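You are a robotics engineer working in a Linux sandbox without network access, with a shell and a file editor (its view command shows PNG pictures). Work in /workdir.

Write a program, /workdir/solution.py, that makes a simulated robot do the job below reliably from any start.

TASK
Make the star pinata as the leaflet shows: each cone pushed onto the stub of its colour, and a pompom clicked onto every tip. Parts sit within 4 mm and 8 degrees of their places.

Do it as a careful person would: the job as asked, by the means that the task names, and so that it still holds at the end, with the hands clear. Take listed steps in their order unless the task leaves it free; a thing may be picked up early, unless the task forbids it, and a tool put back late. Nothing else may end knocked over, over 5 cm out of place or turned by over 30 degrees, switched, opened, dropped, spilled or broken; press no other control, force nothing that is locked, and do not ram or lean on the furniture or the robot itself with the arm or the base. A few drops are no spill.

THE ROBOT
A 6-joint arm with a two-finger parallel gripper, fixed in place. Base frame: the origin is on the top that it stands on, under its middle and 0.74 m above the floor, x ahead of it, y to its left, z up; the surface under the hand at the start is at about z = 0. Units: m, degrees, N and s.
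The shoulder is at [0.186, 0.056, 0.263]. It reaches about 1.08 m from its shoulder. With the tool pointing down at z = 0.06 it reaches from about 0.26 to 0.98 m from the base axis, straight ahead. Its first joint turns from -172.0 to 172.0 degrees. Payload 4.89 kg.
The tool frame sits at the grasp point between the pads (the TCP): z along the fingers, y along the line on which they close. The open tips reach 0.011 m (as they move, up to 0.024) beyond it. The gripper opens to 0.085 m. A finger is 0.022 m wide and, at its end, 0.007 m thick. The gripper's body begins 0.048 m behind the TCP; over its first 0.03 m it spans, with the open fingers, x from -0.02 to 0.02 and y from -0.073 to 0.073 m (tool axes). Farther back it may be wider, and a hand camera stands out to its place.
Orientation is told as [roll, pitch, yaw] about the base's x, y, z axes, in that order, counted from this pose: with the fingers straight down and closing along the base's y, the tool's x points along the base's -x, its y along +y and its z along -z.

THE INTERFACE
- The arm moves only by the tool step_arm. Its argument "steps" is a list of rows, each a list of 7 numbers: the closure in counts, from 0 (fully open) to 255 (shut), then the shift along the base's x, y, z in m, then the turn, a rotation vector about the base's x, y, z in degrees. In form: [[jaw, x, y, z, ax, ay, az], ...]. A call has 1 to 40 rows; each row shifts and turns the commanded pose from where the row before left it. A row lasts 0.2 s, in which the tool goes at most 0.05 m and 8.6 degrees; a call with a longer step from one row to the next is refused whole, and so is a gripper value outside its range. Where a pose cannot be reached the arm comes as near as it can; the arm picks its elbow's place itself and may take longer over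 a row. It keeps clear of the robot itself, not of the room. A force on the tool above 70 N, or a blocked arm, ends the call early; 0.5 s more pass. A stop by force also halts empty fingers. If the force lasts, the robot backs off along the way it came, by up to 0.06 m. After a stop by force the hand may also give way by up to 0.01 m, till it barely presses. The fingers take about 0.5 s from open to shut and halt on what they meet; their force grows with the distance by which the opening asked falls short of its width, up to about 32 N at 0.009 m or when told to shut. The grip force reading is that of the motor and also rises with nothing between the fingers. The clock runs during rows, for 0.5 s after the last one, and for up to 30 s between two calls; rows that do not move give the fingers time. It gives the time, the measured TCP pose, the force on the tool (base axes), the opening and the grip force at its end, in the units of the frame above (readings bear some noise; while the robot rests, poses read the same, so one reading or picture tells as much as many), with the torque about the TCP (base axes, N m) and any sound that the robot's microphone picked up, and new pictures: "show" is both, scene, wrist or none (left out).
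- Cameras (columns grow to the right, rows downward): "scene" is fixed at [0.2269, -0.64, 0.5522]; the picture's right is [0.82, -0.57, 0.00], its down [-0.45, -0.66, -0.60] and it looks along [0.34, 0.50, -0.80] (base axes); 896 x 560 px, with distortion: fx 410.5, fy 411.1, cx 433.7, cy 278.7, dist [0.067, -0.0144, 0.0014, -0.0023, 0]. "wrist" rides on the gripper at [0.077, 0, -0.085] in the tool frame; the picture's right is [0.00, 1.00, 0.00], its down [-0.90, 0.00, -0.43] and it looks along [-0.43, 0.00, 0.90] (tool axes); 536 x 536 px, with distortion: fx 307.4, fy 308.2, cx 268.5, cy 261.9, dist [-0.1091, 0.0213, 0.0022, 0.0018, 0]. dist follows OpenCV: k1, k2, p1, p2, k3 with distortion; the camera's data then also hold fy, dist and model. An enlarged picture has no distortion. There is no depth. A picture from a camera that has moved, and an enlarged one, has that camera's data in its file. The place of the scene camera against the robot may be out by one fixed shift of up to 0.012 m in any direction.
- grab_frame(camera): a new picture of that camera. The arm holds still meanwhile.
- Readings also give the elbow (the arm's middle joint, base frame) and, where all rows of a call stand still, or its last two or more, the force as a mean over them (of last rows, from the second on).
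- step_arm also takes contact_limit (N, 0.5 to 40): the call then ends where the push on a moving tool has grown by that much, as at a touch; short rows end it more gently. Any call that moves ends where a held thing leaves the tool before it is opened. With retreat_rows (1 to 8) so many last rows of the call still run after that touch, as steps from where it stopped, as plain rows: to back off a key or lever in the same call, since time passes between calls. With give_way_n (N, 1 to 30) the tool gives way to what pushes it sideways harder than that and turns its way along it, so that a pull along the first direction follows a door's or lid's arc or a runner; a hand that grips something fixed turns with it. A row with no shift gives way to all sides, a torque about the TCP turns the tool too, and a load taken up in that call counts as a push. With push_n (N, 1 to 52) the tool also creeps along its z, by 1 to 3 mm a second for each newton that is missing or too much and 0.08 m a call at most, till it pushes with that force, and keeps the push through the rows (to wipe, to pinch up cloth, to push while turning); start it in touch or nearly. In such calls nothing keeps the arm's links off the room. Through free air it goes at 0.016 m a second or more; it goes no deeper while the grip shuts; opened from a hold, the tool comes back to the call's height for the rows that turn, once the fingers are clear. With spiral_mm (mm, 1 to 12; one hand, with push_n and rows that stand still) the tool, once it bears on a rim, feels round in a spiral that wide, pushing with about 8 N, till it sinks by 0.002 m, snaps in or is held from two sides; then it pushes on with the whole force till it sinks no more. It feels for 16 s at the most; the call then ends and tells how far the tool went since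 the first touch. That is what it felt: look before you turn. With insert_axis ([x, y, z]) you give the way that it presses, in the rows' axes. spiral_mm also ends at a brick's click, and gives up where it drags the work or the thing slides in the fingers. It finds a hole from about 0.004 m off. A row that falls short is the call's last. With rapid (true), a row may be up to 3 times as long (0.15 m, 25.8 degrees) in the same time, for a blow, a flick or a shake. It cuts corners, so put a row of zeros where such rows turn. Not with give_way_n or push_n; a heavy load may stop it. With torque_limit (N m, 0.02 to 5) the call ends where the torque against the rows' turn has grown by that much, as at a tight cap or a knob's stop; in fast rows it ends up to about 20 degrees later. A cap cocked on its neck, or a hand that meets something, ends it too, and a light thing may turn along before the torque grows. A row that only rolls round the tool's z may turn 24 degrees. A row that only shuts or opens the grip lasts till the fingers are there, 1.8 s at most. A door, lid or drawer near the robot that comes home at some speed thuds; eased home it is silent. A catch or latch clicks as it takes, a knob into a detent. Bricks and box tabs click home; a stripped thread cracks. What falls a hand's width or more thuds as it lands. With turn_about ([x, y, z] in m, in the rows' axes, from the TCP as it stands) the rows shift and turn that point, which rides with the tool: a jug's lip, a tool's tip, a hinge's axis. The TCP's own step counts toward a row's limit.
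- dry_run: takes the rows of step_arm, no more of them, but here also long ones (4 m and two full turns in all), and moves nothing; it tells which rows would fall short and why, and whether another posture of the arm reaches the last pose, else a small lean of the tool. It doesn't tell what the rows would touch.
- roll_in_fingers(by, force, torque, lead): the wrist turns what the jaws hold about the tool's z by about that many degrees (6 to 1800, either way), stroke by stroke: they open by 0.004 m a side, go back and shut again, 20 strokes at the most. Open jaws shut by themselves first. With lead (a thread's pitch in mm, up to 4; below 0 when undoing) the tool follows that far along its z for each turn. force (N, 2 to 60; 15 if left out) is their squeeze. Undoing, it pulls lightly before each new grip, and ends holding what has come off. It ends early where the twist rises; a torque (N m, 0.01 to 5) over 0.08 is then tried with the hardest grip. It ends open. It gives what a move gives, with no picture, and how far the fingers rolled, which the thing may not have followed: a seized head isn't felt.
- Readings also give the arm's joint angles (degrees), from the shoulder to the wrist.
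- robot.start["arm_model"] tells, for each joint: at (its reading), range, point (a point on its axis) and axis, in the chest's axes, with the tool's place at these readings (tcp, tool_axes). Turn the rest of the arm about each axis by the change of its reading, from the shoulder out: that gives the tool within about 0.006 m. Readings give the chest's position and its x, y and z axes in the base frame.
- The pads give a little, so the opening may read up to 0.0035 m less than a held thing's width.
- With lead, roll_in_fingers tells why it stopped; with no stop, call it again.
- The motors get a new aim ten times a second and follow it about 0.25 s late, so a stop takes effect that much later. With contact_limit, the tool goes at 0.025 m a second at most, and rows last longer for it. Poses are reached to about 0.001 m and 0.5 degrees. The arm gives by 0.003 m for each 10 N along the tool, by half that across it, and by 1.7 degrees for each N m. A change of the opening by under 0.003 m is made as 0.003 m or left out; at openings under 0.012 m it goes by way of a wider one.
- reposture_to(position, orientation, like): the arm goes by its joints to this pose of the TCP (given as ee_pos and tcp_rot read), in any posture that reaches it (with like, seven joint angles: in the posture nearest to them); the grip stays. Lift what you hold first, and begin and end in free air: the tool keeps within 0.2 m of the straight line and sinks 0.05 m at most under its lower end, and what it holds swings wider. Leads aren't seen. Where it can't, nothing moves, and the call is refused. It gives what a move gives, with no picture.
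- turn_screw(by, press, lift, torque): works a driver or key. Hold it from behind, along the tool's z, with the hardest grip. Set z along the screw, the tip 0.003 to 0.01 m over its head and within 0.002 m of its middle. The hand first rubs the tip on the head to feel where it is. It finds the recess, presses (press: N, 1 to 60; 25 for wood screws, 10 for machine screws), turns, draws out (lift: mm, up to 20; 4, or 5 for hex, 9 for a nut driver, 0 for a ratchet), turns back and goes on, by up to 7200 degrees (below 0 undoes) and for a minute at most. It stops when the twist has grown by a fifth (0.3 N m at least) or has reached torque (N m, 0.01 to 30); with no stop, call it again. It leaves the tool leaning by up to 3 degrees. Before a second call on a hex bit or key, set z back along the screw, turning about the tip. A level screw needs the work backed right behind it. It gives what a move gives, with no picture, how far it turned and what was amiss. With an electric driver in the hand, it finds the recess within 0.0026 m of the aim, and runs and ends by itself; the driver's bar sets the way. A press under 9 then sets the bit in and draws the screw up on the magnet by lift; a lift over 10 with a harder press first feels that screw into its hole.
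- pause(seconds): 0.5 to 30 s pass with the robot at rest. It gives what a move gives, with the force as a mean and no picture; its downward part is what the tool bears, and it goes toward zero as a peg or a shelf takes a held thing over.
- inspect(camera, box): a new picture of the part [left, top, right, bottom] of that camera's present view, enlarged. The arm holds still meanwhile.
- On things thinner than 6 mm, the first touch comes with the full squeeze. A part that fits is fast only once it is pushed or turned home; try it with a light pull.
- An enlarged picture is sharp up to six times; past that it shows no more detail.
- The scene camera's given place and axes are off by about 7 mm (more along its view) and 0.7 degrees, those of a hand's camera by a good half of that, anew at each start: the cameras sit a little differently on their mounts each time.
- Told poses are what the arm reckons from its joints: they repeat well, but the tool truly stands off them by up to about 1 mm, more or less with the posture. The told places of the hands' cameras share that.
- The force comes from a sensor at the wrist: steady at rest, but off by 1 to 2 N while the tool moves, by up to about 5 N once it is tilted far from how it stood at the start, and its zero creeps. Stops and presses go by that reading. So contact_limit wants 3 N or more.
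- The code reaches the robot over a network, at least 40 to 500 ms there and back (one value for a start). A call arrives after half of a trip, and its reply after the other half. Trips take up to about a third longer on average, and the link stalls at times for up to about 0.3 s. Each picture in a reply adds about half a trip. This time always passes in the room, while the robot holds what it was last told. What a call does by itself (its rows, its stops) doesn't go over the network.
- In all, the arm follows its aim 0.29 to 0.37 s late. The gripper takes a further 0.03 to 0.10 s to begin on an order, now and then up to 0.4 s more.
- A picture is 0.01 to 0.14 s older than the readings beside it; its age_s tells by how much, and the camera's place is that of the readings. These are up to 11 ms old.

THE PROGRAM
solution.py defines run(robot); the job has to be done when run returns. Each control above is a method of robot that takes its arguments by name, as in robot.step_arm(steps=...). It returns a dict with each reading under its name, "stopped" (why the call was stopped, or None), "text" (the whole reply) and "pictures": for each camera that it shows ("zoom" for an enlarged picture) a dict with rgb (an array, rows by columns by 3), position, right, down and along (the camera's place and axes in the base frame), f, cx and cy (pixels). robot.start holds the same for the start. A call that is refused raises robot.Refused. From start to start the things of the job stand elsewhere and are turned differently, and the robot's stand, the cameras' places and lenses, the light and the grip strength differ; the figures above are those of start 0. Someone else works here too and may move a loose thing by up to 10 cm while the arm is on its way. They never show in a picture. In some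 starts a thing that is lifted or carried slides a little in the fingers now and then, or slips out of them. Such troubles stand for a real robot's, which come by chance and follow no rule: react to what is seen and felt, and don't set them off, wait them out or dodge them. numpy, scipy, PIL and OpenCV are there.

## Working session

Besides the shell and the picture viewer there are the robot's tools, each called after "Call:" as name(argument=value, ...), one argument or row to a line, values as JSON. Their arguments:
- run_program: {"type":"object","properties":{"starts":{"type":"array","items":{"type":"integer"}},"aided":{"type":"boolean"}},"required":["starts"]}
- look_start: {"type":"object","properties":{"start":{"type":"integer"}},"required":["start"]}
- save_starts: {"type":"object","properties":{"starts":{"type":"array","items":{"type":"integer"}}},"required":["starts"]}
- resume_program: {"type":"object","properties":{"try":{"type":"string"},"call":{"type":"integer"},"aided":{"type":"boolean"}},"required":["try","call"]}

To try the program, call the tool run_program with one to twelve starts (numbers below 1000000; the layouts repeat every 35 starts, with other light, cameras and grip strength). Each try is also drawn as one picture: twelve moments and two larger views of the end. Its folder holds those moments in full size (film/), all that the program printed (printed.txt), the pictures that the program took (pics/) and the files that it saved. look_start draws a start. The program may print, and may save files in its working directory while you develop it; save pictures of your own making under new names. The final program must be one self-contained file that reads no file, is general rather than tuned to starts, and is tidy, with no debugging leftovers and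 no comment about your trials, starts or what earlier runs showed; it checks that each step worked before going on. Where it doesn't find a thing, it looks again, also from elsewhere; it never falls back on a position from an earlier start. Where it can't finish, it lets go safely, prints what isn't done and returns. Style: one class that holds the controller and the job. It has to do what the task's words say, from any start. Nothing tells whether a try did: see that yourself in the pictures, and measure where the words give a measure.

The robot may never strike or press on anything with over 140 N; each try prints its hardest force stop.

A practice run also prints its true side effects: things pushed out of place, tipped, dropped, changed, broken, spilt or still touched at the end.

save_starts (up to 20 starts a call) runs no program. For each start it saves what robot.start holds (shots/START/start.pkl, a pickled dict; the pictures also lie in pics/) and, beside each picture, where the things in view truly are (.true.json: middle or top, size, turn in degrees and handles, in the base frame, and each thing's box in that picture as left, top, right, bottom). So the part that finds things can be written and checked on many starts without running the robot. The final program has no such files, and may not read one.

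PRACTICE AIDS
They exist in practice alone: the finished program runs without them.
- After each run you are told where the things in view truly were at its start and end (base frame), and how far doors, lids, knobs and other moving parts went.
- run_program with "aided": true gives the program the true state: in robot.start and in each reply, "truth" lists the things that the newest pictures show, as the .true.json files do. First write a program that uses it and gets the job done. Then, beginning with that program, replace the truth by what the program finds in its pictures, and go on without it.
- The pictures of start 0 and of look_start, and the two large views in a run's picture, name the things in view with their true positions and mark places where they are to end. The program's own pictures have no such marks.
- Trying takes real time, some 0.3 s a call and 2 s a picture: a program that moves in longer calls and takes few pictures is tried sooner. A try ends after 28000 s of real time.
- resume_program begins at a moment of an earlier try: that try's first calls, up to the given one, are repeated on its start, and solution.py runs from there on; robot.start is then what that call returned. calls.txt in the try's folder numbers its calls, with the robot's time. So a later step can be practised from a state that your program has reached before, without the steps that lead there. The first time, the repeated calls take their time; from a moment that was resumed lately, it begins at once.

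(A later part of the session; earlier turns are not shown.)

```bash
cd /workdir && ls && wc -l src/* && cat src/f_job.py
```

```text
__pycache__
build.sh
pics
runs
shots
solution.py
src
src_ctx10a
src_ctx10b
src_ctx11a
src_ctx12a
src_ctx12b
src_ctx5
src_ctx7a
src_ctx8a
src_ctx9a
src_ctx9b
start0
tmp
   312 src/a_head.py
   594 src/b_vision.py
   252 src/c_motion.py
   208 src/d_plan.py
   233 src/e_look.py
   451 src/f_job.py
    48 src/x_exp.py
     4 src/y_exp.py
   130 src/z_debug.py
  2232 total
    # ------------------------------------------------------------------ handling

    def held_piece(self):
        tcp, axes = self.tcp, self.axes
        return piece(self.held.kind, self.held.colour, tcp + axes @ self.held.base,
                     frame_along(axes @ self.held.axis, SLANT))

    def look_again(self, part):
        """A loose part as fresh pictures from above show it."""
        length, radius, _ = RESTING[part.kind]
        self.look_down_on(part.base + 0.35 * length * part.axis, 0.36, radius)
        self.take_stock(self.picture())
        for other in self.loose:
            if (other.kind, other.colour) == (part.kind, part.colour) and np.linalg.norm(other.spot - part.spot) < 0.03:
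                if other.kind == "pompom":
                    vars(other).update(vars(examine(self.picture(other.base, 0.03), other, self.surroundings())))
                return other
        self.lost = part.base
        raise Setback(f"the {part.kind} is not where it was")

    def pick(self, part, held, stub=None):
        """Takes a loose part off the table, for a stub or only to move it."""
        grip, (length, radius, _) = GRIPS[part.kind], RESTING[part.kind]
        tcp, axes = self.best_way(self.ways_to_pick(held, part, self.obstacles(part)))
        self.opening = grip.open
        self.travel(tcp - 0.06 * axes[:, 2], axes)
        view = self.picture(part.base + 0.4 * length * part.axis, max(0.6 * length, radius) + 0.015)
        seen, share = refit([view], part, self.surroundings(), CLOSE_UP)
        others = [other for other in self.loose if other is not part]
        if share < 0.45 or np.linalg.norm(seen.spot - part.spot) > 0.012 or angle_between(seen.axis, part.axis) > 12:
            self.loose, self.lost = others, part.base
            raise Setback(f"the {part.kind} is not where it was")
        twist = turn("z", seen.bearing - part.bearing if part.posture == "lying" else 0.0)
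        tcp, axes = seen.base + twist @ (tcp - part.base), twist @ axes
        self.glide(tcp - 0.06 * axes[:, 2], axes)
        zero = self.rest()
        try:
            self.settle(tcp, axes)
            if np.linalg.norm(self.rest() - zero) > 2.5 + 0.5 * self.setbacks:
                raise Setback("a finger has come down on something")
            self.set_fingers(grip.shut)
            if not self.fingers_hold(part.kind):
                raise Setback(f"the fingers have missed the {part.kind}")
        except Setback:
            self.let_go(grip.open)
            raise
        self.loose = others
        self.held = Record(kind=part.kind, colour=part.colour, lean=held.lean, stub=stub, tries=0,
                           axis=unit(self.axes.T @ seen.axis * (1, 0, 1)),
                           base=self.axes.T @ (seen.base - self.tcp) * (1, 0, 1))
        self.glide(self.aim[0] + 0.02 * UP)

    def let_go(self, opening):
        """Opens the fingers and draws them back."""
        self.held = None
        self.set_fingers(opening)
        self.glide(self.aim[0] - 0.04 * self.aim[1][:, 2], pace=0.008)

    def measure_held(self):
        """Sees how the part lies in the fingers."""
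        held, (length, radius, _) = self.held, RESTING[self.held.kind]
        solid = self.held_piece()
        view = self.picture(solid.origin + 0.5 * length * solid.axes[:, 2], max(0.35 * length, radius) + 0.008)
        view.blind = view.hand
        if held.kind == "pompom":
            solid, clearness = centre_pompom(view, solid, 0.005)
            seen = clearness > 0.13
        else:
            known, pivot = solid, solid.origin + min(0.014, length / 2) * solid.axes[:, 2]
            solid, share = fit_piece([view], known, pivot, [], (0.003, 0.0005, 6.0 if held.kind == "cone" else 0.3),
                                     (0.005, 0.0025, 0.0012))
            if held.kind == "cone" and share < 0.8:  # before a ground of its own colour, only trim what is known
                solid, _ = fit_piece([view], known, pivot, [], (0.001, 0.0005, 0.5), (0.0015, 0.0012))
            seen = share > 0.35
        if not seen:
            held.tries = HELD_TRIES
            raise Setback(f"the {held.kind} does not lie in the fingers as it should")
        held.base, held.axis = self.axes.T @ (solid.origin - self.tcp), self.axes.T @ solid.axes[:, 2]

    def free_spots(self, near, room):
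        """Points of the table that have room round them, the nearest to a point first."""
        spots = near * (1, 1, 0) + np.pad(np.mgrid[-0.3:0.31:0.02, -0.3:0.31:0.02].reshape(2, -1).T, ((0, 0), (0, 1)))
        spots = spots[(self.inland(spots) > room - 0.008) & (leaflet_distance(self.leaflet, spots) > room)]
        return spots[np.argsort(np.linalg.norm(spots - near * (1, 1, 0), axis=1))]

    def set_down(self, suits=lambda part: True):
        """Stands the held part on a near spot that suits, clear of the star and easy to pick from."""
        held, obstacles, spots = self.held, self.obstacles(), self.free_spots(self.tcp, 0.04)[::2]
        star = kit_spheres(self.ball, WHOLE, self.loose)
        gaps = (np.linalg.norm(spots[:, None, :2] - star[:, :2], axis=-1) - star[:, 3]).min(1)
        strain = np.maximum(np.abs(np.linalg.norm((spots - SHOULDER)[:, :2], axis=1) - 0.57) - 0.2, 0)
        costs = np.linalg.norm(spots - self.tcp, axis=1) + 2 * strain - 3 * np.minimum(gaps, 0.09)
        upright = abs(held.lean) < STEEPEST_LEAN
        poses, room = ([("upright", 0)], ROOMY) if upright else ([("lying", b) for b in range(0, 360, 60)], 0.008)
        for part in (resting(held.kind, held.colour, spot, *pose)
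                     for spot in spots[gaps > 0.04][np.argsort(costs[gaps > 0.04])] for pose in poses):
            ways = self.ways_to_pick(held, part, obstacles)
            if (ways.gaps.max() > 0.008 and suits(part) and most_room(
                    self.ways_to_pick(grip, part, star) for grip in grips_for(held.kind)[:3]) >= room):
                break
        else:
            raise Setback(f"there is no spot to set the {held.kind} down")
        tcp, axes = self.best_way(ways)
        self.travel(tcp + 0.03 * UP, axes)
        self.glide(tcp - 0.001 * UP, axes, pace=0.002, contact_limit=4.0)
        self.let_go(GRIPS[held.kind].open)
        part.score, part.range = 0.0, 1.0
        self.loose.append(part)

    def sight_poses(self, tcp, axes, seat):
        """Two places near the pose of fitting from which the camera sees a seat from either side.

        After setbacks they vary, as the seat may have stood before a ground of its own colour."""
        out, side, bearing = (grid.reshape(-1, 1) for grid in np.meshgrid(
            (0.02, 0.04, 0.06, 0.09), (0.04, 0.06, 0.08, 0.1), np.arange(0, 360, 20)))
        places = tcp + out * seat.axis + side * direction(bearing[:, 0]) @ level_frame(seat.axis).T
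        spheres = np.vstack([hand_spheres(self.reading["gripper_width"]), self.load()])
        fine = np.all([in_sight((seat.end - depth * seat.axis - places) @ axes, seat.radius, spheres)
                       for depth in (0.0, 0.015)], 0)
        q = joint_angles(places, np.broadcast_to(axes, (len(places), 3, 3)))
        fine[fine] = self.clearance(q[fine], self.opening, self.obstacles(), self.load()) > 0.008
        places = places[fine]
        lines = places + axes @ CAMERA_PLACE - seat.end
        slant = np.degrees(np.arccos(unit(lines) @ seat.axis))
        single = (np.minimum(slant, 28) - 100 * np.linalg.norm(lines, axis=1)
                  + self.random.normal(0, 2 * min(self.setbacks, 3), len(places)))
        apart = np.degrees(np.arccos(np.clip(unit(lines) @ unit(lines).T, -1, 1)))
        if not len(places) or apart.max() < 15:
            raise Setback("the camera cannot get a view")
        pair = np.argmax(np.where(apart >= 15, np.minimum(apart, 50) + single + single[:, None], -np.inf))
        return sorted(places[list(divmod(pair, len(places)))], key=lambda place: np.linalg.norm(place - self.tcp))

    def measure_seat(self, stub, tcp, axes):
        """The end and the axis of the stub or pin that the held part goes onto, seen with the hand turned as it
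        will be then, so that the camera's errors are the same for both."""
        seat, views = seat_of(self.ball, self.held.kind, stub), []
        for place in self.sight_poses(tcp, axes, seat):
            self.travel(place, axes)
            views.append(self.picture(seat.end - 0.01 * seat.axis, 0.036))
        others = [solid for solid in ball_pieces(self.ball, self.fitted) if solid.colour != stub]
        spread = (0.004, 0.003, 3.0 if self.held.kind == "pompom" else 0.7)
        solid, share = fit_piece(views, seat.piece, seat.end, plain(others), spread, (0.007, 0.004, 0.002, 0.001))
        seat.axis = solid.axes[:, 2]
        seat.end, expected = solid.origin + seat.length * seat.axis, seat.end
        if share < 0.5 or np.linalg.norm(seat.end - expected) > 0.012:
            raise Setback("the ball is not where it was")
        return seat

    def slide(self, seat, line, goal, zero, limit, patience):
        """Slides the held part to a depth on its seat, along a line through a point, and gives way where it rubs.

        Where the force passes the limit (N) it eases off, as often as its patience lasts, and from then on it
        twists the part to and fro. Returns how deep the part is, and whether it was felt to stop there."""
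        base, axes = self.tcp + self.axes @ self.held.base, self.aim[1]
        depth, push, twist, drag = (seat.end - base) @ seat.axis, 0.0, 0.0, []
        onward = -seat.axis * np.sign(goal - depth)
        while (seat.end - goal * seat.axis - base) @ onward > 0 and patience > 0 and "snap" not in self.sounds:
            stride = -0.0004 if push > limit else 0.001 if depth < 0.004 or push > 1 else 0.0018
            twist = -twist or 3.0 * (push > limit and self.held.kind != "pompom")
            turned = turn_by(twist * seat.axis) @ axes
            shift = 0.6 * across(line - base, seat.axis) + stride * onward + (self.aim[1] - turned) @ self.held.base
            if not self.send([np.append(shift, turn_between(self.aim[1], turned))] + 3 * [np.zeros(6)]):
                break
            base, force = self.tcp + self.axes @ self.held.base, np.array(self.reading["wrist_force"]) - zero
            depth, push, rub = (seat.end - base) @ seat.axis, -force @ onward, across(force, seat.axis)
            line = line + unit(rub) * np.clip(0.0004 * (np.linalg.norm(rub) - 0.5), 0.0, 0.0007)
            if push > limit:
                patience = 0 if goal > depth > seat.depth - 0.002 else patience - 1
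            if self.held.kind == "pompom" and -0.0015 < depth < min(goal, 0.006):
                drag.append(push)  # on its pin a pompom runs free; beside it, it shoves the ball along
                patience = 0 if len(drag) >= 5 and np.mean(drag) > 1.1 else patience
        return depth, patience == 0 or "snap" in self.sounds

    def push_on(self, seat, axes, limit):
        """Pushes the held part home, or draws it off again. Returns whether it stays on its seat."""
        pompom, least, offsets = self.held.kind == "pompom", seat.depth - 0.004, [np.zeros(3)]
        if pompom:
            offsets += list(0.0013 * direction(np.arange(3) * 120 + 60 * self.held.tries) @ level_frame(seat.axis).T)
        for offset in offsets:
            self.settle(seat.end + offset + 0.003 * seat.axis - axes @ self.held.base, axes)
            zero = self.rest()
            depth, stopped = self.slide(seat, seat.end + offset, seat.depth + 0.005, zero, limit, 2 if pompom else 7)
            if stopped and depth > least:
                return True
            if self.slide(seat, self.tcp + self.axes @ self.held.base, -0.003, zero, limit, 7)[1]:
                return True
            if not stopped or depth > seat.depth - 0.005:
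                break
            least = max(least, depth + 0.006)
        return False

    def fit(self):
        """Puts the held part on the ball. One that leaves the fingers at its seat is on until a picture says no."""
        held, stub = self.held, self.held.stub
        held.tries += 1
        self.measure_held()
        tcp, axes = self.best_way(self.ways_to_fit(held, stub, self.ball, self.obstacles(stub)))
        seat = self.measure_seat(stub, tcp, axes)
        self.measure_held()
        if angle_between(axes @ held.axis, seat.axis) > 5:
            raise Setback(f"the {held.kind} has turned in the fingers")
        before = seat.end + 0.025 * seat.axis - axes @ held.base
        self.travel(before, axes)
        self.sounds, stays = "", False
        try:
            stays = self.push_on(seat, axes, 4.0 if stub == "pink" else 2.2)
        finally:
            if stays or not self.held:
                self.placed.add((held.kind, stub))
                self.fitted.add((held.kind, stub))
                if held.kind == "pompom":
                    self.clicked = self.clicked | {stub} if "snap" in self.sounds else self.clicked - {stub}
                self.let_go(GRIPS[held.kind].open)
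        if not stays:
            self.glide(before, axes)
            raise Setback(f"the {held.kind} does not go on")

    def press_top(self):
        """Presses on the top pompom with the shut fingers until it clicks."""
        tcp, axes = self.best_way(self.ways_to_click("pink", self.ball, self.obstacles("pink")), TIGHT / 2)
        self.opening, self.sounds = 0.0, ""
        self.travel(tcp + 0.03 * UP, axes)
        self.settle(tcp + 0.012 * UP, axes)
        zero = self.rest()
        for _ in range(32):
            self.glide(self.aim[0] - 0.001 * UP)
            if (self.rest() - zero) @ UP > HARDEST_PRESS or "snap" in self.sounds:
                break
        self.glide(tcp + 0.03 * UP, axes)

    def tap(self, stub):
        """Gives a side pompom a short blow along its pin."""
        axis = star_part(self.ball, "pompom", stub).axis
        tcp, axes = self.best_way(self.ways_to_click(stub, self.ball, self.obstacles(stub)), TIGHT / 2)
        self.opening, self.sounds, start = 0.0, "", tcp + (TAP_SWING - self.overshoot) * axis
        self.travel(start, axes)
        self.settle(start, axes)
        self.send([np.append(way * TAP_STROKE * axis, np.zeros(3)) for way in (-1, 1, 0)], rapid=True)

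    def click(self, stub):
        """Clicks home a pompom that sits on its pin."""
        if stub == "pink":
            self.press_top()
        else:
            self.tap(stub)
        if "snap" not in self.sounds:
            self.overshoot = min(self.overshoot + 0.003, 0.022)
            raise Setback("the pompom has not clicked")
        self.clicked.add(stub)

    def shift_ball(self, goal, ways):
        """Takes the ball to a goal: just off the table by its top stub if that is bare, else by pushing a side cone."""
        ball, gripped = self.ball, self.top_is_bare()
        tcp, axes = self.best_way(ways, TIGHT / 2)
        self.opening = opening = GRIPS["ball"].open if gripped else ASTRIDE_OPENING
        self.travel(tcp - 0.06 * axes[:, 2], axes)
        seen, share = refit_ball([self.picture(tcp, 0.07)], ball, self.fitted, [], (0.006, 0.003))
        if share < 0.4 or np.linalg.norm(seen.centre - ball.centre) > 0.006:
            raise Setback("the ball is not where it was")
        poses = [carried(tcp + gripped * 0.005 * UP, axes, ball, place) for place in places_between(ball, goal)]
        try:
            self.settle(tcp, axes)
            if gripped:
                self.set_fingers(GRIPS["ball"].shut)
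            if not ((self.fingers_hold("ball") or not gripped) and self.glide(*poses[0], pace=0.002)
                    and self.send(self.rows_through(poses, 0.006, 6.0 if gripped else 2.0))):
                raise Setback("the ball did not come along")
            self.glide(*carried(tcp, axes, ball, goal), pace=0.0015)
            self.ball = goal
        finally:
            self.let_go(opening)

    def move_ball(self, goals, room_at, least):
        """Takes the ball to the best of some goals, or first a part out of its way. Returns whether it did either."""
        def in_the_way(part):
            return self.barring(goal, [part]) or (self.room_to_pick(part, kit_spheres(goal, self.fitted, []))
                                                  < TIGHT <= self.room_to_pick(part, self.obstacles(part)))

        goal, ways = self.best_place(goals, room_at, least) or (None, None)
        part = goal and next(filter(in_the_way, self.loose), None)
        if part:
            return self.relocate(part, lambda moved: not in_the_way(moved))
        if goal:
            self.shift_ball(goal, ways)
        return bool(goal)

    def make_room(self):
        """Moves or turns the ball if the hand lacks room round it. Returns whether anything was moved.

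        As long as the top stub is bare, the ball goes to a place that serves for all the rest, if there is one."""
        room = self.room_ahead(self.ball) if self.top_is_bare() else ROOMY
        if room < 1.5 * TIGHT and self.move_ball(self.other_spots(), self.room_ahead, max(room + 0.003, TIGHT)):
            return True
        return self.room_now(self.ball) < TIGHT and self.move_ball(self.other_bearings(), self.room_now, TIGHT + 0.002)

    def relocate(self, part, suits=lambda part: True):
        """Takes a loose part to a better spot, if the hand can get at it. Returns whether it did."""
        if self.room_to_pick(stood_up(part), self.obstacles(part)) < TIGHT:
            return False
        part = stood_up(self.look_again(part))
        self.pick(part, max(grips_for(part.kind),
                            key=lambda held: most_room([self.ways_to_pick(held, part, self.obstacles(part))])))
        self.set_down(suits)
        return True

    def free(self, part):
        """Takes a part to a better spot, or else moves what bars the way to it. Returns whether anything was moved."""
        def room_beside(ball, _=None):
            return self.room_to_pick(part, kit_spheres(ball, self.fitted, []))

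        stood_up(part)
        twist = room_beside(None) < 1.5 * TIGHT and self.swing_for(part)
        if twist:
            self.swing_leaflet(self.leaflet, twist)
            return True
        if self.relocate(part):
            return True
        gaps = np.minimum(self.pick_gaps(part, []), ROOMY)
        if gaps.max() >= TIGHT:
            others = [other for other in self.loose if other is not part]
            bars = np.array([self.pick_gaps(part, [other]) < gaps for other in others]).reshape(-1, len(gaps))
            way = np.argmin(np.where(gaps >= TIGHT, bars.sum(0) - 100 * gaps, np.inf))
            return any(self.relocate(other, lambda moved: self.pick_gaps(part, [moved])[way] > gaps[way])
                       for other, barred in zip(others, bars) if barred[way])
        goals = self.other_spots() if self.top_is_bare() else self.other_bearings()
        return room_beside(None) > TIGHT and self.move_ball(goals, room_beside, TIGHT + 0.002)

    def clear_way(self, step):
        """Sees to it that each loose part can be picked when it is due. Returns whether anything was moved."""
        awkward = [part for part in self.loose if 1.5 * TIGHT > self.room_to_pick(
            part, kit_spheres(self.ball, WHOLE if part.kind == "pompom" else ARMS | self.fitted, []))]
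        due = [part for entry in step for part in self.parts_for(*entry)]
        if all(self.room_to_pick(part, self.obstacles(part)) < TIGHT for part in due):
            awkward += due
        return any(self.free(part) for part in awkward)

    # ------------------------------------------------------------------ the job

    def check_star(self, view):
        """Strikes off the parts that a picture shows not to be on the ball, and takes back those it shows there.

        A fallen cone may lie under its stub and fill much of its outline, but not to the edges."""
        entries = sorted(self.placed)
        pieces = [part_piece(star_part(self.ball, *entry)) for entry in entries]
        edges = {index: np.isfinite(offsets).mean() for index, _, _, offsets, _ in match_outlines(view, pieces, 0.003)}
        covered = {("rosette", "pink"), ("cone", "pink")} if ("cone", "pink") in self.fitted else set()
        for index, ((kind, stub), solid) in enumerate(zip(entries, pieces)):
            nearer = [other for other in pieces if distance_to(view, other) < distance_to(view, solid)]
            hidden = sum((silhouette(view, other) for other in nearer), view.blind.astype(np.uint8)) > 0
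            body = silhouette(view, solid) > 0
            shown = body & ~hidden
            if (kind, stub) not in covered and shown.sum() > 0.3 * body.sum() > 0:
                filled = view.masks[solid.colour][shown].mean()
                if filled < GONE_BELOW[kind] or (kind == "cone" and filled + edges.get(index, 1.0) < 0.9):
                    self.fitted.discard((kind, stub))
                elif filled + edges.get(index, 0.0) > 1.3:
                    self.fitted.add((kind, stub))

    def stands_proud(self, view, stub):
        """Whether a picture from above shows that a side cone with its pompom has crept out on its stub."""
        pompom, cone = (part_piece(star_part(self.ball, kind, stub)) for kind in ("pompom", "cone"))
        seen, share = fit_piece([view], pompom, pompom.origin, plain([cone]), (0.003, 0.006, 0.1),
                                (0.008, 0.004, 0.002, 0.0015))
        shift, ray = seen.origin - pompom.origin, pompom.origin - view.eye
        return share > 0.5 and (shift - ray * shift[2] / ray[2]) @ pompom.axes[:, 2] > 0.0025

    def reseat(self, view):
        """Taps home a side cone that has crept out on its stub. Returns whether there was one to tap."""
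        proud = [stub for stub in STUB_BEARING if self.stands_proud(view, stub)]
        for stub in proud:
            if self.reseated[stub] < 2:
                self.tap(stub)
                self.reseated[stub] += 1
                return True
        if proud:
            print("Not done: these cones do not sit fully home:", ", ".join(proud))
        return False

    def fetch(self, step):
        """Picks up a part of a step and fits it, or sets it down where it can be gripped the way its stub needs."""
        stub, part, held = self.choose(step, self.look_again(self.choose(step)[1]))
        self.pick(part, held, stub)
        if self.ways_to_fit(self.held, stub, self.ball, self.obstacles(stub)).gaps.max() >= TIGHT:
            self.fit()
            return
        grips = [grip for grip in grips_for(part.kind)[:5]
                 if self.ways_to_fit(grip, stub, self.ball, self.obstacles(stub)).gaps.max() > TIGHT]
        self.set_down(lambda moved: not grips or moved.posture == "lying"
                      or most_room(self.ways_to_pick(grip, moved, self.obstacles()) for grip in grips) > 0.008)

    def advance(self):
        """Does the next thing that is to be done. Returns whether there was any."""
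        if not self.leaflet:
            self.find_room()
        if not self.calibrated:
            self.calibrate()
        if self.held and self.held.tries >= HELD_TRIES:
            self.set_down()
        view = self.look_at_ball()
        self.check_star(view)
        if not self.steps_left():
            return self.reseat(view)
        step = self.steps_left()[0]
        if self.held and (self.held.kind, self.held.stub) in set(step) - self.fitted:
            self.fit()
        elif self.held:
            self.set_down()
        elif step[0] in self.fitted:
            if not self.make_room():
                self.click(step[0][1])
        else:
            if self.missing() or self.setbacks > 2:
                self.survey(lambda _: not self.missing(), 0.42, self.lost)
            if not (self.clear_way(step) or self.make_room()):
                self.fetch(step)
        return True

    def put_away(self):
        """Leaves what the fingers hold on the table."""
        middle = np.append(np.mean(self.ground, 0), 0.0)
        self.look_down_on(middle, 0.5)
        try:
            self.set_down()
        except Setback:
            spots = self.free_spots(middle, 0.06)
            spot = spots[np.argmax(np.linalg.norm(spots - self.ball.centre, axis=1) > 0.25)]
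            self.travel(spot + 0.15 * UP, self.axes)
            self.glide(spot, pace=0.004, contact_limit=4.0)
            self.let_go(FULL_OPENING)

    def make(self):
        """Works through the leaflet, trying again after setbacks as long as there is progress."""
        most, rounds, reason = 0, 0, "it took too many tries"
        while self.setbacks < 12 and rounds < 25:
            try:
                if not self.advance():
                    return
            except (Setback, self.robot.Refused) as setback:
                self.setbacks, reason = self.setbacks + 1, setback
            rounds += 1
            if len(self.fitted) + len(self.clicked) > most:
                most, rounds, self.setbacks = len(self.fitted) + len(self.clicked), 0, 0
        with suppress(Setback, self.robot.Refused):
            if self.held:
                self.put_away()
        undone = [f"{kind} on {stub}" for step in STEPS for kind, stub in step if not self.done(kind, stub)]
        print(f"Not finished, as {reason}. Not done: {', '.join(undone) or 'the last check'}.")


def run(robot):
    Pinata(robot).make()
```

```bash
cd /workdir && cat src/d_plan.py && cat src/e_look.py
```

```text
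    # ------------------------------------------------------------------ choosing poses

    def ways(self, held, base, axis, moves, obstacles):
        """Tool poses that bring something in the tool frame to a place, with their least clearance over some moves.

        A move is a shift along the axis, a shift back along the fingers, and the opening."""
        tcp, axes = poses_for(held, base, axis)
        gaps = np.ones(len(tcp))
        for out, back, opening in moves:
            open_ways = gaps > 0
            q = joint_angles(tcp + out * axis - back * axes[..., 2], axes)[open_ways]
            for posture in self.blocked:
                q[np.abs(q - posture)[:, :5].max(1) < 8] = np.nan
            gaps[open_ways] = np.minimum(gaps[open_ways], self.clearance(q, opening, obstacles))
        return Record(tcp=tcp, axes=axes, gaps=gaps)

    def ways_to_pick(self, held, part, obstacles):
        grip = GRIPS[part.kind]
        moves = [(0, 0, grip.width)] + [(0, back, grip.open) for back in (0, 0.03, 0.06)]
        ways = self.ways(held, part.base, part.axis, moves, obstacles)
        ways.gaps[:] = -1.0 if overhung(part, obstacles) else ways.gaps
        return ways

    def ways_to_fit(self, held, stub, ball, obstacles):
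        grip, seat = GRIPS[held.kind], seat_of(ball, held.kind, stub)
        moves = [(-seat.depth, back, grip.open) for back in (0, 0.04)] + [(out, 0, grip.width) for out in (0.005, 0.03)]
        ways = self.ways(held, seat.end, seat.axis, moves, obstacles)
        ways.gaps[:] = ways.gaps if abs(held.lean) < STEEPEST_LEAN else -1.0
        return ways

    def ways_to_click(self, stub, ball, obstacles):
        """Tool poses in which the shut fingers touch the top of a pompom, with room to press or tap it."""
        pompom = star_part(ball, "pompom", stub)
        top = pompom.base + POMPOM_LENGTH * pompom.axis
        if stub == "pink":
            return self.ways(FINGER_TIPS, top, pompom.axis, [(out, 0, 0.0) for out in (-0.005, 0.03)], obstacles)
        moves = [(out, 0, 0.0) for out in (TAP_SWING, 0.03, -0.03)]
        return joined([self.ways(back, top, pompom.axis, moves, obstacles) for back in FINGER_BACKS])

    def ways_to_shift(self, goal):
        """Tool poses in which the fingers can take the ball to a goal: on its top stub as long as that is bare,
        else astride a side cone."""
        ball, options = self.ball, []
        if self.top_is_bare():
            opening, rise = GRIPS["ball"].open, COLLAR_TOP + (("rosette", "pink") in self.fitted) * ROSETTE_HEIGHT
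            holds = [(holding("ball", lean), "pink", ball.centre + rise * UP, UP) for lean in GRIPS["ball"].leans]
        else:
            opening, cones = ASTRIDE_OPENING, [star_part(ball, "cone", stub) for stub in STUB_BEARING]
            holds = [(holding("cone", 80), cone.stub, cone.base + 0.047 * cone.axis, cone.axis) for cone in cones]
        for held, stub, base, axis in holds:
            ways = self.ways(held, base, axis, [(0, back, opening) for back in (0.03, 0.06)], self.obstacles(skip=stub))
            ways.gaps[np.abs(ways.axes[:, 2, 1]) > 0.3] = -1.0
            former = joint_angles(ways.tcp, ways.axes)
            for place, back in [(place, 0.0) for place in places_between(ball, goal)] + [(goal, 0.04)]:
                tcp, axes = carried(ways.tcp - back * ways.axes[..., 2], ways.axes, ball, place)
                q = joint_angles(tcp, axes)
                q[(ways.gaps <= 0) | ~(np.abs(q - former).max(1) < 45)] = np.nan
                obstacles, former = kit_spheres(place, self.fitted, self.loose, stub), q
                ways.gaps = np.minimum(ways.gaps, self.clearance(q, opening, obstacles))
            options.append(ways)
        return joined(options)

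    def best_way(self, ways, least=TIGHT):
        """The pose with room to spare, an upright hand and little travel; after setbacks, not always the same."""
        if ways.gaps.max() < least:
            raise Setback("there is no room for the hand")
        q = np.nan_to_num(joint_angles(ways.tcp, ways.axes))
        merit = (np.minimum(ways.gaps, 0.035) - 0.02 * ways.axes[:, 2, 2] - 1e-5 * np.abs(q - self.joints).sum(1)
                 + self.random.normal(0, 0.002 * min(self.setbacks, 3), len(q)))
        best = np.argmax(np.where(ways.gaps >= least, merit, -np.inf))
        return ways.tcp[best], ways.axes[best]

    def done(self, kind, stub):
        return (kind, stub) in self.fitted and (kind != "pompom" or stub in self.clicked)

    def steps_left(self):
        """The leaflet's steps, each without what is done. A pompom that is yet to click comes before all else."""
        left = [[entry for entry in step if not self.done(*entry)] for step in STEPS]
        return [[entry for entry in step if entry in self.fitted] or step for step in left if step]

    def top_is_bare(self):
        return ("cone", "pink") not in self.fitted

    def parts_for(self, kind, stub):
        return [part for part in self.loose if (part.kind, part.colour) == (kind, PART_COLOUR.get(kind, stub))]

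    def room_to_pick(self, part, obstacles):
        return most_room(self.ways_to_pick(held, part, obstacles) for held in grips_for(part.kind))

    def pick_gaps(self, part, loose):
        """The clearance of each way to pick a part, with only some of the loose parts about."""
        obstacles = kit_spheres(self.ball, self.fitted, loose)
        return joined([self.ways_to_pick(held, part, obstacles) for held in grips_for(part.kind)]).gaps

    def swing_for(self, part):
        """How far the leaflet has to be turned back for the arm to pass it to a part, or None if that is no help."""
        leaflet, nothing, kit = self.leaflet, kit_spheres(None, set(), []), self.obstacles()[1:]
        best, most = None, self.room_to_pick(part, nothing) + 0.002
        for twist in np.arange(LEAFLET_SWING, self.swung + 3, -3.5)[::-1]:
            self.leaflet = swung_back(leaflet, self.swung, twist)
            if (leaflet_distance(self.leaflet, kit[:, :3]) - kit[:, 3]).min() < 0.005:
                break
            room = self.room_to_pick(part, nothing)
            if room > most:
                best, most = twist, room
        self.leaflet = leaflet
        return best

    def room_to_fit(self, kind, stub, ball, obstacles):
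        """The clearance that the hand has to put a part on the ball and, if it is a pompom, to click it."""
        room = most_room([self.ways_to_click(stub, ball, obstacles)]) if kind == "pompom" else ROOMY
        if room < 0 or (kind, stub) in self.fitted:
            return room
        return min(room, most_room(self.ways_to_fit(held, stub, ball, obstacles) for held in grips_for(kind)[:3]))

    def room_now(self, ball, hopeless=0.0):
        """The clearance that the hand would have in the easiest work of the present step, were the ball here."""
        best = hopeless
        for kind, stub in self.steps_left()[0]:
            parts = self.parts_for(kind, stub) if (kind, stub) not in self.fitted else []
            room = self.room_to_fit(kind, stub, ball, kit_spheres(ball, self.fitted, self.loose, stub))
            if parts and room > best:
                room = min(room, max(self.room_to_pick(part, kit_spheres(ball, self.fitted, self.loose, part))
                                     for part in parts))
            best = max(best, room)
            if best >= ROOMY:
                break
        return best

    def room_ahead(self, ball, hopeless=0.0):
        """The least clearance that the hand would have in all the fitting that is left, were the ball here."""
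        left, least = [entry for step in self.steps_left() for entry in step], ROOMY
        for kind, stub in sorted(left, key=lambda entry: (entry[0] != "pompom", -outwardness(ball, entry[1]))):
            drift = (kind == "pompom") * TAP_DRIFT * stub_end(ball, stub)[1] * (1, 1, 0)
            place = Record(centre=ball.centre + drift, bearing=ball.bearing)
            star = kit_spheres(place, WHOLE if kind == "pompom" else ARMS, [], stub)
            least = min(least, self.room_to_fit(kind, stub, place, star))
            if least <= hopeless:
                break
        return least

    def barring(self, goal, things):
        """Those of the loose parts, or the leaflet, that the ball would come too near on its way to a goal."""
        swept = np.array([kit_spheres(place, self.fitted, [])[1:] for place in places_between(self.ball, goal)])
        found = []
        for thing in things:
            if thing is self.leaflet:
                gaps = leaflet_distance(thing, swept[..., :3])
            else:
                spheres = part_spheres(thing.kind, thing.base, thing.axis)
                gaps = (np.linalg.norm(swept[:, :, None, :3] - spheres[:, :3], axis=-1) - spheres[:, 3]).min(-1)
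            gaps = (gaps - swept[..., 3]).min(1)
            if gaps.min() < min(0.012, gaps[0] - 0.002):
                found.append(thing)
        return found

    def other_spots(self):
        """Places on the table for the ball, first those that are near and have no loose part on the way."""
        spots = np.array([self.ball.centre * (1, 1, 0), *self.free_spots(self.ball.centre, 0.053)])
        costs = np.linalg.norm(spots - spots[0], axis=1)
        for part in self.loose:
            passing = np.linspace(spots[0], spots, 9)[1:, :, :2] - part.spot
            costs += 0.15 * (np.linalg.norm(passing, axis=-1).min(0) < 0.075 + RESTING[part.kind][1])
        return [Record(centre=spot + BALL_HEIGHT * UP, bearing=self.ball.bearing + twist)
                for spot in spots[np.argsort(costs)] for twist in (0, -10, 10, -20, 20, 30)]

    def other_bearings(self):
        """Places of the ball turned on its spot, the least turned first."""
        return [Record(centre=self.ball.centre, bearing=self.ball.bearing + way * twist)
                for twist in range(20, 71, 10) for way in (1, -1)]

    def best_place(self, goals, room_at, least):
        """The first goal for the ball that is roomy, else the one with the most room beyond the least.

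        Returns it with the ways to take the ball there, or None."""
        fixed = [self.leaflet] + [part for part in self.loose if self.room_to_pick(part, self.obstacles(part)) < TIGHT]
        best = None
        for goal in goals:
            room = room_at(goal, least)
            ways = room > least and not self.barring(goal, fixed) and self.ways_to_shift(goal)
            if ways and ways.gaps.max() >= TIGHT / 2:
                best, least = (goal, ways), room + 0.002
                if room >= ROOMY:
                    break
        return best

    def choose(self, step, only=None):
        """The stub of a step, the loose part and the grip that leave the most room to pick and to fit.

        Where no grip serves for both, it is one to pick with; the part then has to be taken anew elsewhere."""
        kind, options = step[0][0], []
        stubs = [stub for _, stub in step if self.room_to_fit(kind, stub, self.ball, self.obstacles(stub)) >= TIGHT]
        for rank, held in enumerate(grips_for(kind)):
            picks = {}
            for stub in stubs:
                room = self.ways_to_fit(held, stub, self.ball, self.obstacles(stub)).gaps.max()
                for part in (part for part in self.parts_for(kind, stub) if only is None or part is only):
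                    if id(part) not in picks:
                        picks[id(part)] = self.ways_to_pick(held, part, self.obstacles(part)).gaps.max()
                    if picks[id(part)] >= TIGHT:
                        merit = min(room if room >= TIGHT else picks[id(part)] - 9, picks[id(part)], 0.016)
                        options.append((merit - 0.002 * rank + 0.001 * part.score, stub, part, held))
            if options and max(option[0] for option in options) > ROOMY - 0.002 * rank:
                break
        if not options:
            raise Setback(f"no {kind} can be reached")
        return max(options, key=lambda option: option[0])[1:]

    # ------------------------------------------------------------------ looking

    def picture(self, point=None, radius=0.0):
        """A view through the wrist camera, enlarged round a point if one is given."""
        self.rest()
        lens, size = self.lens, self.lens["rgb"].shape[0]
        matrix = np.array([[lens["f"], 0, lens["cx"]], [0, lens["fy"], lens["cy"]], [0, 0, 1]], float)
        distortion = np.array(lens["dist"], float)
        if point is None:
            shot = self.robot.grab_frame(camera="wrist")["pictures"]["wrist"]
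            f = 0.92 * lens["f"]
            straight = np.array([[f, 0, lens["cx"]], [0, f, lens["cy"]], [0, 0, 1]], float)
            rgb = cv2.undistort(shot["rgb"], matrix, distortion, None, straight)
            white = np.full((size, size), 255, np.uint8)
            blind = grow(cv2.undistort(white, matrix, distortion, None, straight) < 255, 1)
        else:
            up, right, ahead = (self.axes.T @ (point - self.tcp) - CAMERA_PLACE) @ turn("y", -CAMERA_TILT)
            local = np.array([[right, -up, max(ahead, 0.02)]])
            pixel = cv2.projectPoints(local, np.zeros(3), np.zeros(3), matrix, distortion)[0].ravel()
            half = int(np.clip(radius * lens["f"] / local[0, 2], size / 12 + 1, size / 2 - 1))
            x, y = (int(value) for value in np.clip(pixel, half, size - half))
            shot = self.robot.inspect(camera="wrist", box=[x - half, y - half, x + half, y + half])["pictures"]["zoom"]
            f, rgb = shot["f"], shot["rgb"]
            blind = np.zeros(rgb.shape[:2], bool)
        view = remounted(Record(rgb=rgb, f=f, centre=np.array([shot["cx"], shot["cy"]]), tool=(self.tcp, self.axes),
                                told=(np.array(shot["position"], float),
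                                      np.column_stack([shot["right"], shot["down"], shot["along"]]))), self.mount)
        view.hand = blind | hidden_by_hand(view, self.reading["gripper_width"], 0.004 if point is None else 0.0015)
        view.blind = view.hand | (grow(silhouette(view, self.held_piece()), 0.02 * f) if self.held else False)
        view.table = table_colour(rgb, view.blind, self.table)
        if point is None:
            self.table = view.table
        smooth = cv2.GaussianBlur(rgb.astype(np.float32), (0, 0), 0.7)
        view.masks, view.hue = colour_masks(smooth, view.table)
        view.tone = np.sqrt(smooth)
        return view

    def go_and_look(self, point, distance, bearings=(0,), tilts=(0,), rolls=range(0, 360, 20), unhidden=0.0):
        """Brings the camera to a distance from a point, seen from one of the bearings and tilts from the vertical.

        The star must not hide what lies within the radius 'unhidden' of the point."""
        b, t, r = (grid.ravel() for grid in np.meshgrid(bearings, tilts, rolls))
        squint = turn("x", 24 if self.held else 0) @ turn("y", CAMERA_TILT - 13)  # past the fingers and their part
        axes = turn("z", b) @ turn("y", t) @ turn("z", r - b) @ squint @ TOOL_DOWN
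        tcp = point + distance * direction(b, 90 - t) - axes @ CAMERA_PLACE
        q = joint_angles(tcp, axes)
        gaps = self.clearance(q, self.opening, self.obstacles(), self.load())
        if unhidden:
            star = kit_spheres(self.ball, self.fitted, []) - (*point, 0)
            ahead = np.maximum(direction(b, 90 - t) @ star[:, :3].T, 0)
            gaps[((star[:, :3] ** 2).sum(1) - ahead ** 2 < (star[:, 3] + unhidden) ** 2).any(1)] = -1.0
        if gaps.max() < 0.02:
            return False
        cost = (np.abs(np.nan_to_num(q) - self.joints).sum(1) + 20 * t
                + self.random.normal(0, 15 * self.setbacks, len(q)))
        best = np.argmin(np.where(gaps >= 0.02, cost, np.inf))
        try:
            self.travel(tcp[best], axes[best])
        except Setback:
            return False
        return True

    def look_down_on(self, point, distance, radius=0.0):
        """Brings the camera over a point, or as nearly over it as the arm can. If the point is that of a thing with
        a radius, it looks past the star where there is a way to."""
        for unhidden in sorted({radius, 0.0}, reverse=True):
            for farther, tilts in ((0.0, (0,)), (0.0, (10, 20, 30)), (0.12, (0, 15, 30, 45))):
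                bearings = range(0, 360, 45) if any(tilts) else (0,)
                if self.go_and_look(point, distance + farther, bearings, tilts, unhidden=unhidden):
                    return
        raise Setback("the camera cannot get a view")

    def furniture(self):
        """The pieces that are no part of the kit."""
        plate = piece("plate", None, PLATE_MIDDLE, np.eye(3))
        return [plate] + (plain(leaflet_pieces(self.leaflet)) if self.leaflet else [])

    def surroundings(self):
        """All that may hide a loose part."""
        return self.furniture() + (plain(ball_pieces(self.ball, self.fitted)) if self.ball else [])

    def wanted(self):
        """The (kind, colour) of each part that is still to be fitted."""
        return [(kind, PART_COLOUR.get(kind, stub)) for step in STEPS for kind, stub in step
                if (kind, stub) not in self.fitted]

    def missing(self):
        """The (kind, colour) of each wanted part whose place is not known."""
        return list((Counter(self.wanted()) - Counter((part.kind, part.colour) for part in self.loose)).elements())

    def inland(self, spots):
        """How far spots lie within the part of the table that things have been seen to stand on."""
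        if not self.ground:
            return np.full(len(spots), -np.inf)
        hull = cv2.convexHull(1000 * np.array(self.ground, np.float32))
        return np.array([cv2.pointPolygonTest(hull, 1000 * spot[:2], True) for spot in spots]) / 1000

    def take_stock(self, view):
        """Brings the list of loose parts up to date with a picture."""
        others = self.surroundings()
        hidden = view.blind | np.any([silhouette(view, solid) for solid in others], 0)
        self.loose = [part for part in self.loose if not gone(view, part, hidden)]
        for part in find_parts(view, sorted(set(self.wanted())), others, self.calibrated):
            if part.posture != "upright" and self.inland([part.spot])[0] < -0.1:
                continue
            part.range = np.linalg.norm(part.base - view.eye)
            same = [old for old in self.loose if np.linalg.norm(old.spot - part.spot)
                    < 0.85 * (RESTING[old.kind][1] + RESTING[part.kind][1])]
            if any(old.kind == "pompom" and old.posture != "upright" and np.linalg.norm(old.spot - part.spot) < 0.01
                   for old in same):
                continue  # how it lies was learnt from closer up
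            if not same or part.score - part.range > max(old.score - old.range for old in same) - 0.1:
                self.loose = [old for old in self.loose if not any(old is other for other in same)] + [part]

    def survey(self, enough, distance, start=None):
        """Looks the table over, outward from a point or from the middle of what is known, until enough() says so."""
        grid = np.mgrid[-1:1:distance / 2, -1:1:distance / 2].reshape(2, -1).T + self.random.uniform(0, distance / 2, 2)
        spots = [SHOULDER * (1, 1, 0) + (*spot, 0) for spot in grid
                 if 0.28 < np.linalg.norm(spot) < 0.98 and abs(bearing_of(spot)) < 150]
        views = []
        while spots and not (views and enough(views)):
            known = np.array([part.base for part in self.loose] + [self.ball.centre if self.ball else self.tcp])
            known[:, 2] = 0.0
            middle = known.mean(0) if start is None else start
            costs = [np.linalg.norm(spot - middle) if not self.ball or max(
                self.inland([spot])[0], -np.linalg.norm(known - spot, axis=1).min()) > -0.4 * distance else np.inf
                for spot in spots]
            if min(costs) == np.inf:
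                break
            if self.go_and_look(spots.pop(int(np.argmin(costs))), distance, range(0, 360, 45), (0, 12, 24)):
                view = self.picture()
                view.ball = find_ball(view, self.fitted, self.furniture())
                if view.ball and not (self.ball and np.linalg.norm(view.ball.centre - self.ball.centre) < 0.025):
                    self.ball = view.ball
                self.take_stock(view)
                views.append(view)
        return views

    def look_round(self):
        """Looks for the leaflet without swinging the arm round, as the shoulder might brush it."""
        self.glide(self.tcp + max(0.0, 0.42 - self.tcp[2]) * UP, pace=0.03)
        views, swivel = [], self.joints[0]
        for pan in (55, 90, 125):
            self.travel(*arm_frames([swivel, -15, 85, 65, pan, 0])[4:])
            views.append(self.picture())
            self.ball = self.ball or find_ball(views[-1], self.fitted, self.furniture())
        return self.ball and find_leaflet(views, self.ball, self.surroundings())

    def swing_leaflet(self, leaflet, twist):
        """Turns the leaflet's near end back, out of the arm's way. It has to be found anew afterwards."""
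        edge, axes = top_edge(leaflet)
        self.leaflet, self.opening = leaflet, 0.05
        try:
            self.travel(edge - 0.07 * axes[:, 2], axes)
            self.settle(edge, axes)
            self.set_fingers(0.0)
            goal, self.swung = swung_back(leaflet, self.swung, twist), twist
            self.send(self.rows_through([self.aim, top_edge(goal)], 0.003, 1.0), contact_limit=25.0)
        finally:
            self.leaflet = None
            self.let_go(0.05)
            self.glide(self.aim[0] + 0.1 * UP)

    def free_shoulder(self):
        """Sees to it that the leaflet stands outside the sweep of the shoulder."""
        leaflet = self.look_round()
        if not leaflet or leaflet.share < 0.45:
            return
        for twist in np.linspace(0, LEAFLET_SWING / 3, 6):
            edge, axes = top_edge(swung_back(leaflet, 0.0, twist))
            if np.linalg.norm(edge + LEAFLET_WIDTH / 2 * axes[:, 0] - SHOULDER) > SHOULDER_SWEEP:
                break
        if twist:
            self.swing_leaflet(leaflet, twist)

    def find_room(self):
        """Finds the ball, the leaflet and the parts."""
        def all_found(views):
            return (len(views) >= 5 and self.ball and not self.missing()
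                    and find_leaflet(views, self.ball, self.surroundings()))

        if not self.setbacks and not self.calibrated:
            self.free_shoulder()
        self.opening = FULL_OPENING
        views = self.survey(all_found, 0.62)
        leaflet = self.ball and find_leaflet(views[:8], self.ball, self.surroundings())
        for side in (-50, 50) if leaflet else ():
            if self.go_and_look(leaflet.foot + turn("z", leaflet.bearing) @ (0, 0.07, 0.13), 0.5,
                                leaflet.bearing - 90 + np.array([0.4, 0.7, 1, 1.5]) * side, (25, 35, 45)):
                views.append(self.picture())
        leaflet = leaflet and find_leaflet(views[-2:], self.ball, self.surroundings())
        if not leaflet or leaflet.share < 0.35 - 0.05 * self.setbacks:
            raise Setback("the ball or the leaflet is not to be seen")
        self.leaflet = leaflet
        self.loose = [part for part in self.loose if leaflet_distance(leaflet, part.base) > 0.005]
        corners = self.leaflet.foot + [(-0.2, 0, 0), (0.2, 0, 0), (0, 0.15, 0)] @ turn("z", self.leaflet.bearing).T
        self.ground += [point[:2] for point in (*corners, *(self.ball.centre + 0.053 * direction(range(0, 360, 30))))]
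        for part in sorted(self.loose, key=lambda part: np.linalg.norm(part.base - self.ball.centre)):
            if part.posture == "upright" and self.inland([part.spot])[0] > -0.25:
                self.ground += [part.spot + step[:2] for step in 0.02 * direction(range(0, 360, 90))]

    def calibrate(self):
        """Learns from pictures of the ball how the camera sits on its mount."""
        self.look_at_ball()
        views, facing = [], bearing_of(self.ball.centre - SHOULDER)
        for distance, bearing, tilt, roll, aside in MOUNT_VIEWS:
            spread = np.array([0, 20, -20, 40, -40])
            if self.go_and_look(self.ball.centre + aside * direction(facing + roll + 90), distance,
                                facing + bearing + spread, (tilt, tilt + 8), facing + roll + spread):
                views.append(self.picture(self.ball.centre, 0.1))
        if len(views) < 5:
            raise Setback("the ball cannot be seen from enough sides")
        mount, ball, _ = fit_mount(views, self.ball, self.furniture())
        if min(refit_ball([remounted(view, mount)], ball, self.fitted, [], (0.003, 0.0015))[1] for view in views) < 0.5:
            raise Setback("the pictures of the ball disagree")
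        self.mount, self.ball, self.calibrated = mount, ball, True

    def look_at_ball(self):
        """Measures the ball from above, and the loose parts round it."""
        for _ in range(3):
            self.look_down_on(self.ball.centre, 0.52 if self.fitted else 0.44)
            view, former = self.picture(), self.ball
            self.ball = find_ball(view, self.fitted, self.furniture()) or former
            if self.ball is former:
                self.survey(lambda views: views[-1].ball, 0.5, former.centre)
            elif np.linalg.norm(self.ball.centre - former.centre) < 0.04:
                close = self.picture(self.ball.centre, 0.19 if self.fitted else 0.1)
                self.ball, _ = refit_ball([close], self.ball, self.fitted, self.furniture(), (0.004, 0.002, 0.0015))
                self.take_stock(view)
                return close
        raise Setback("the ball is not to be seen")
```

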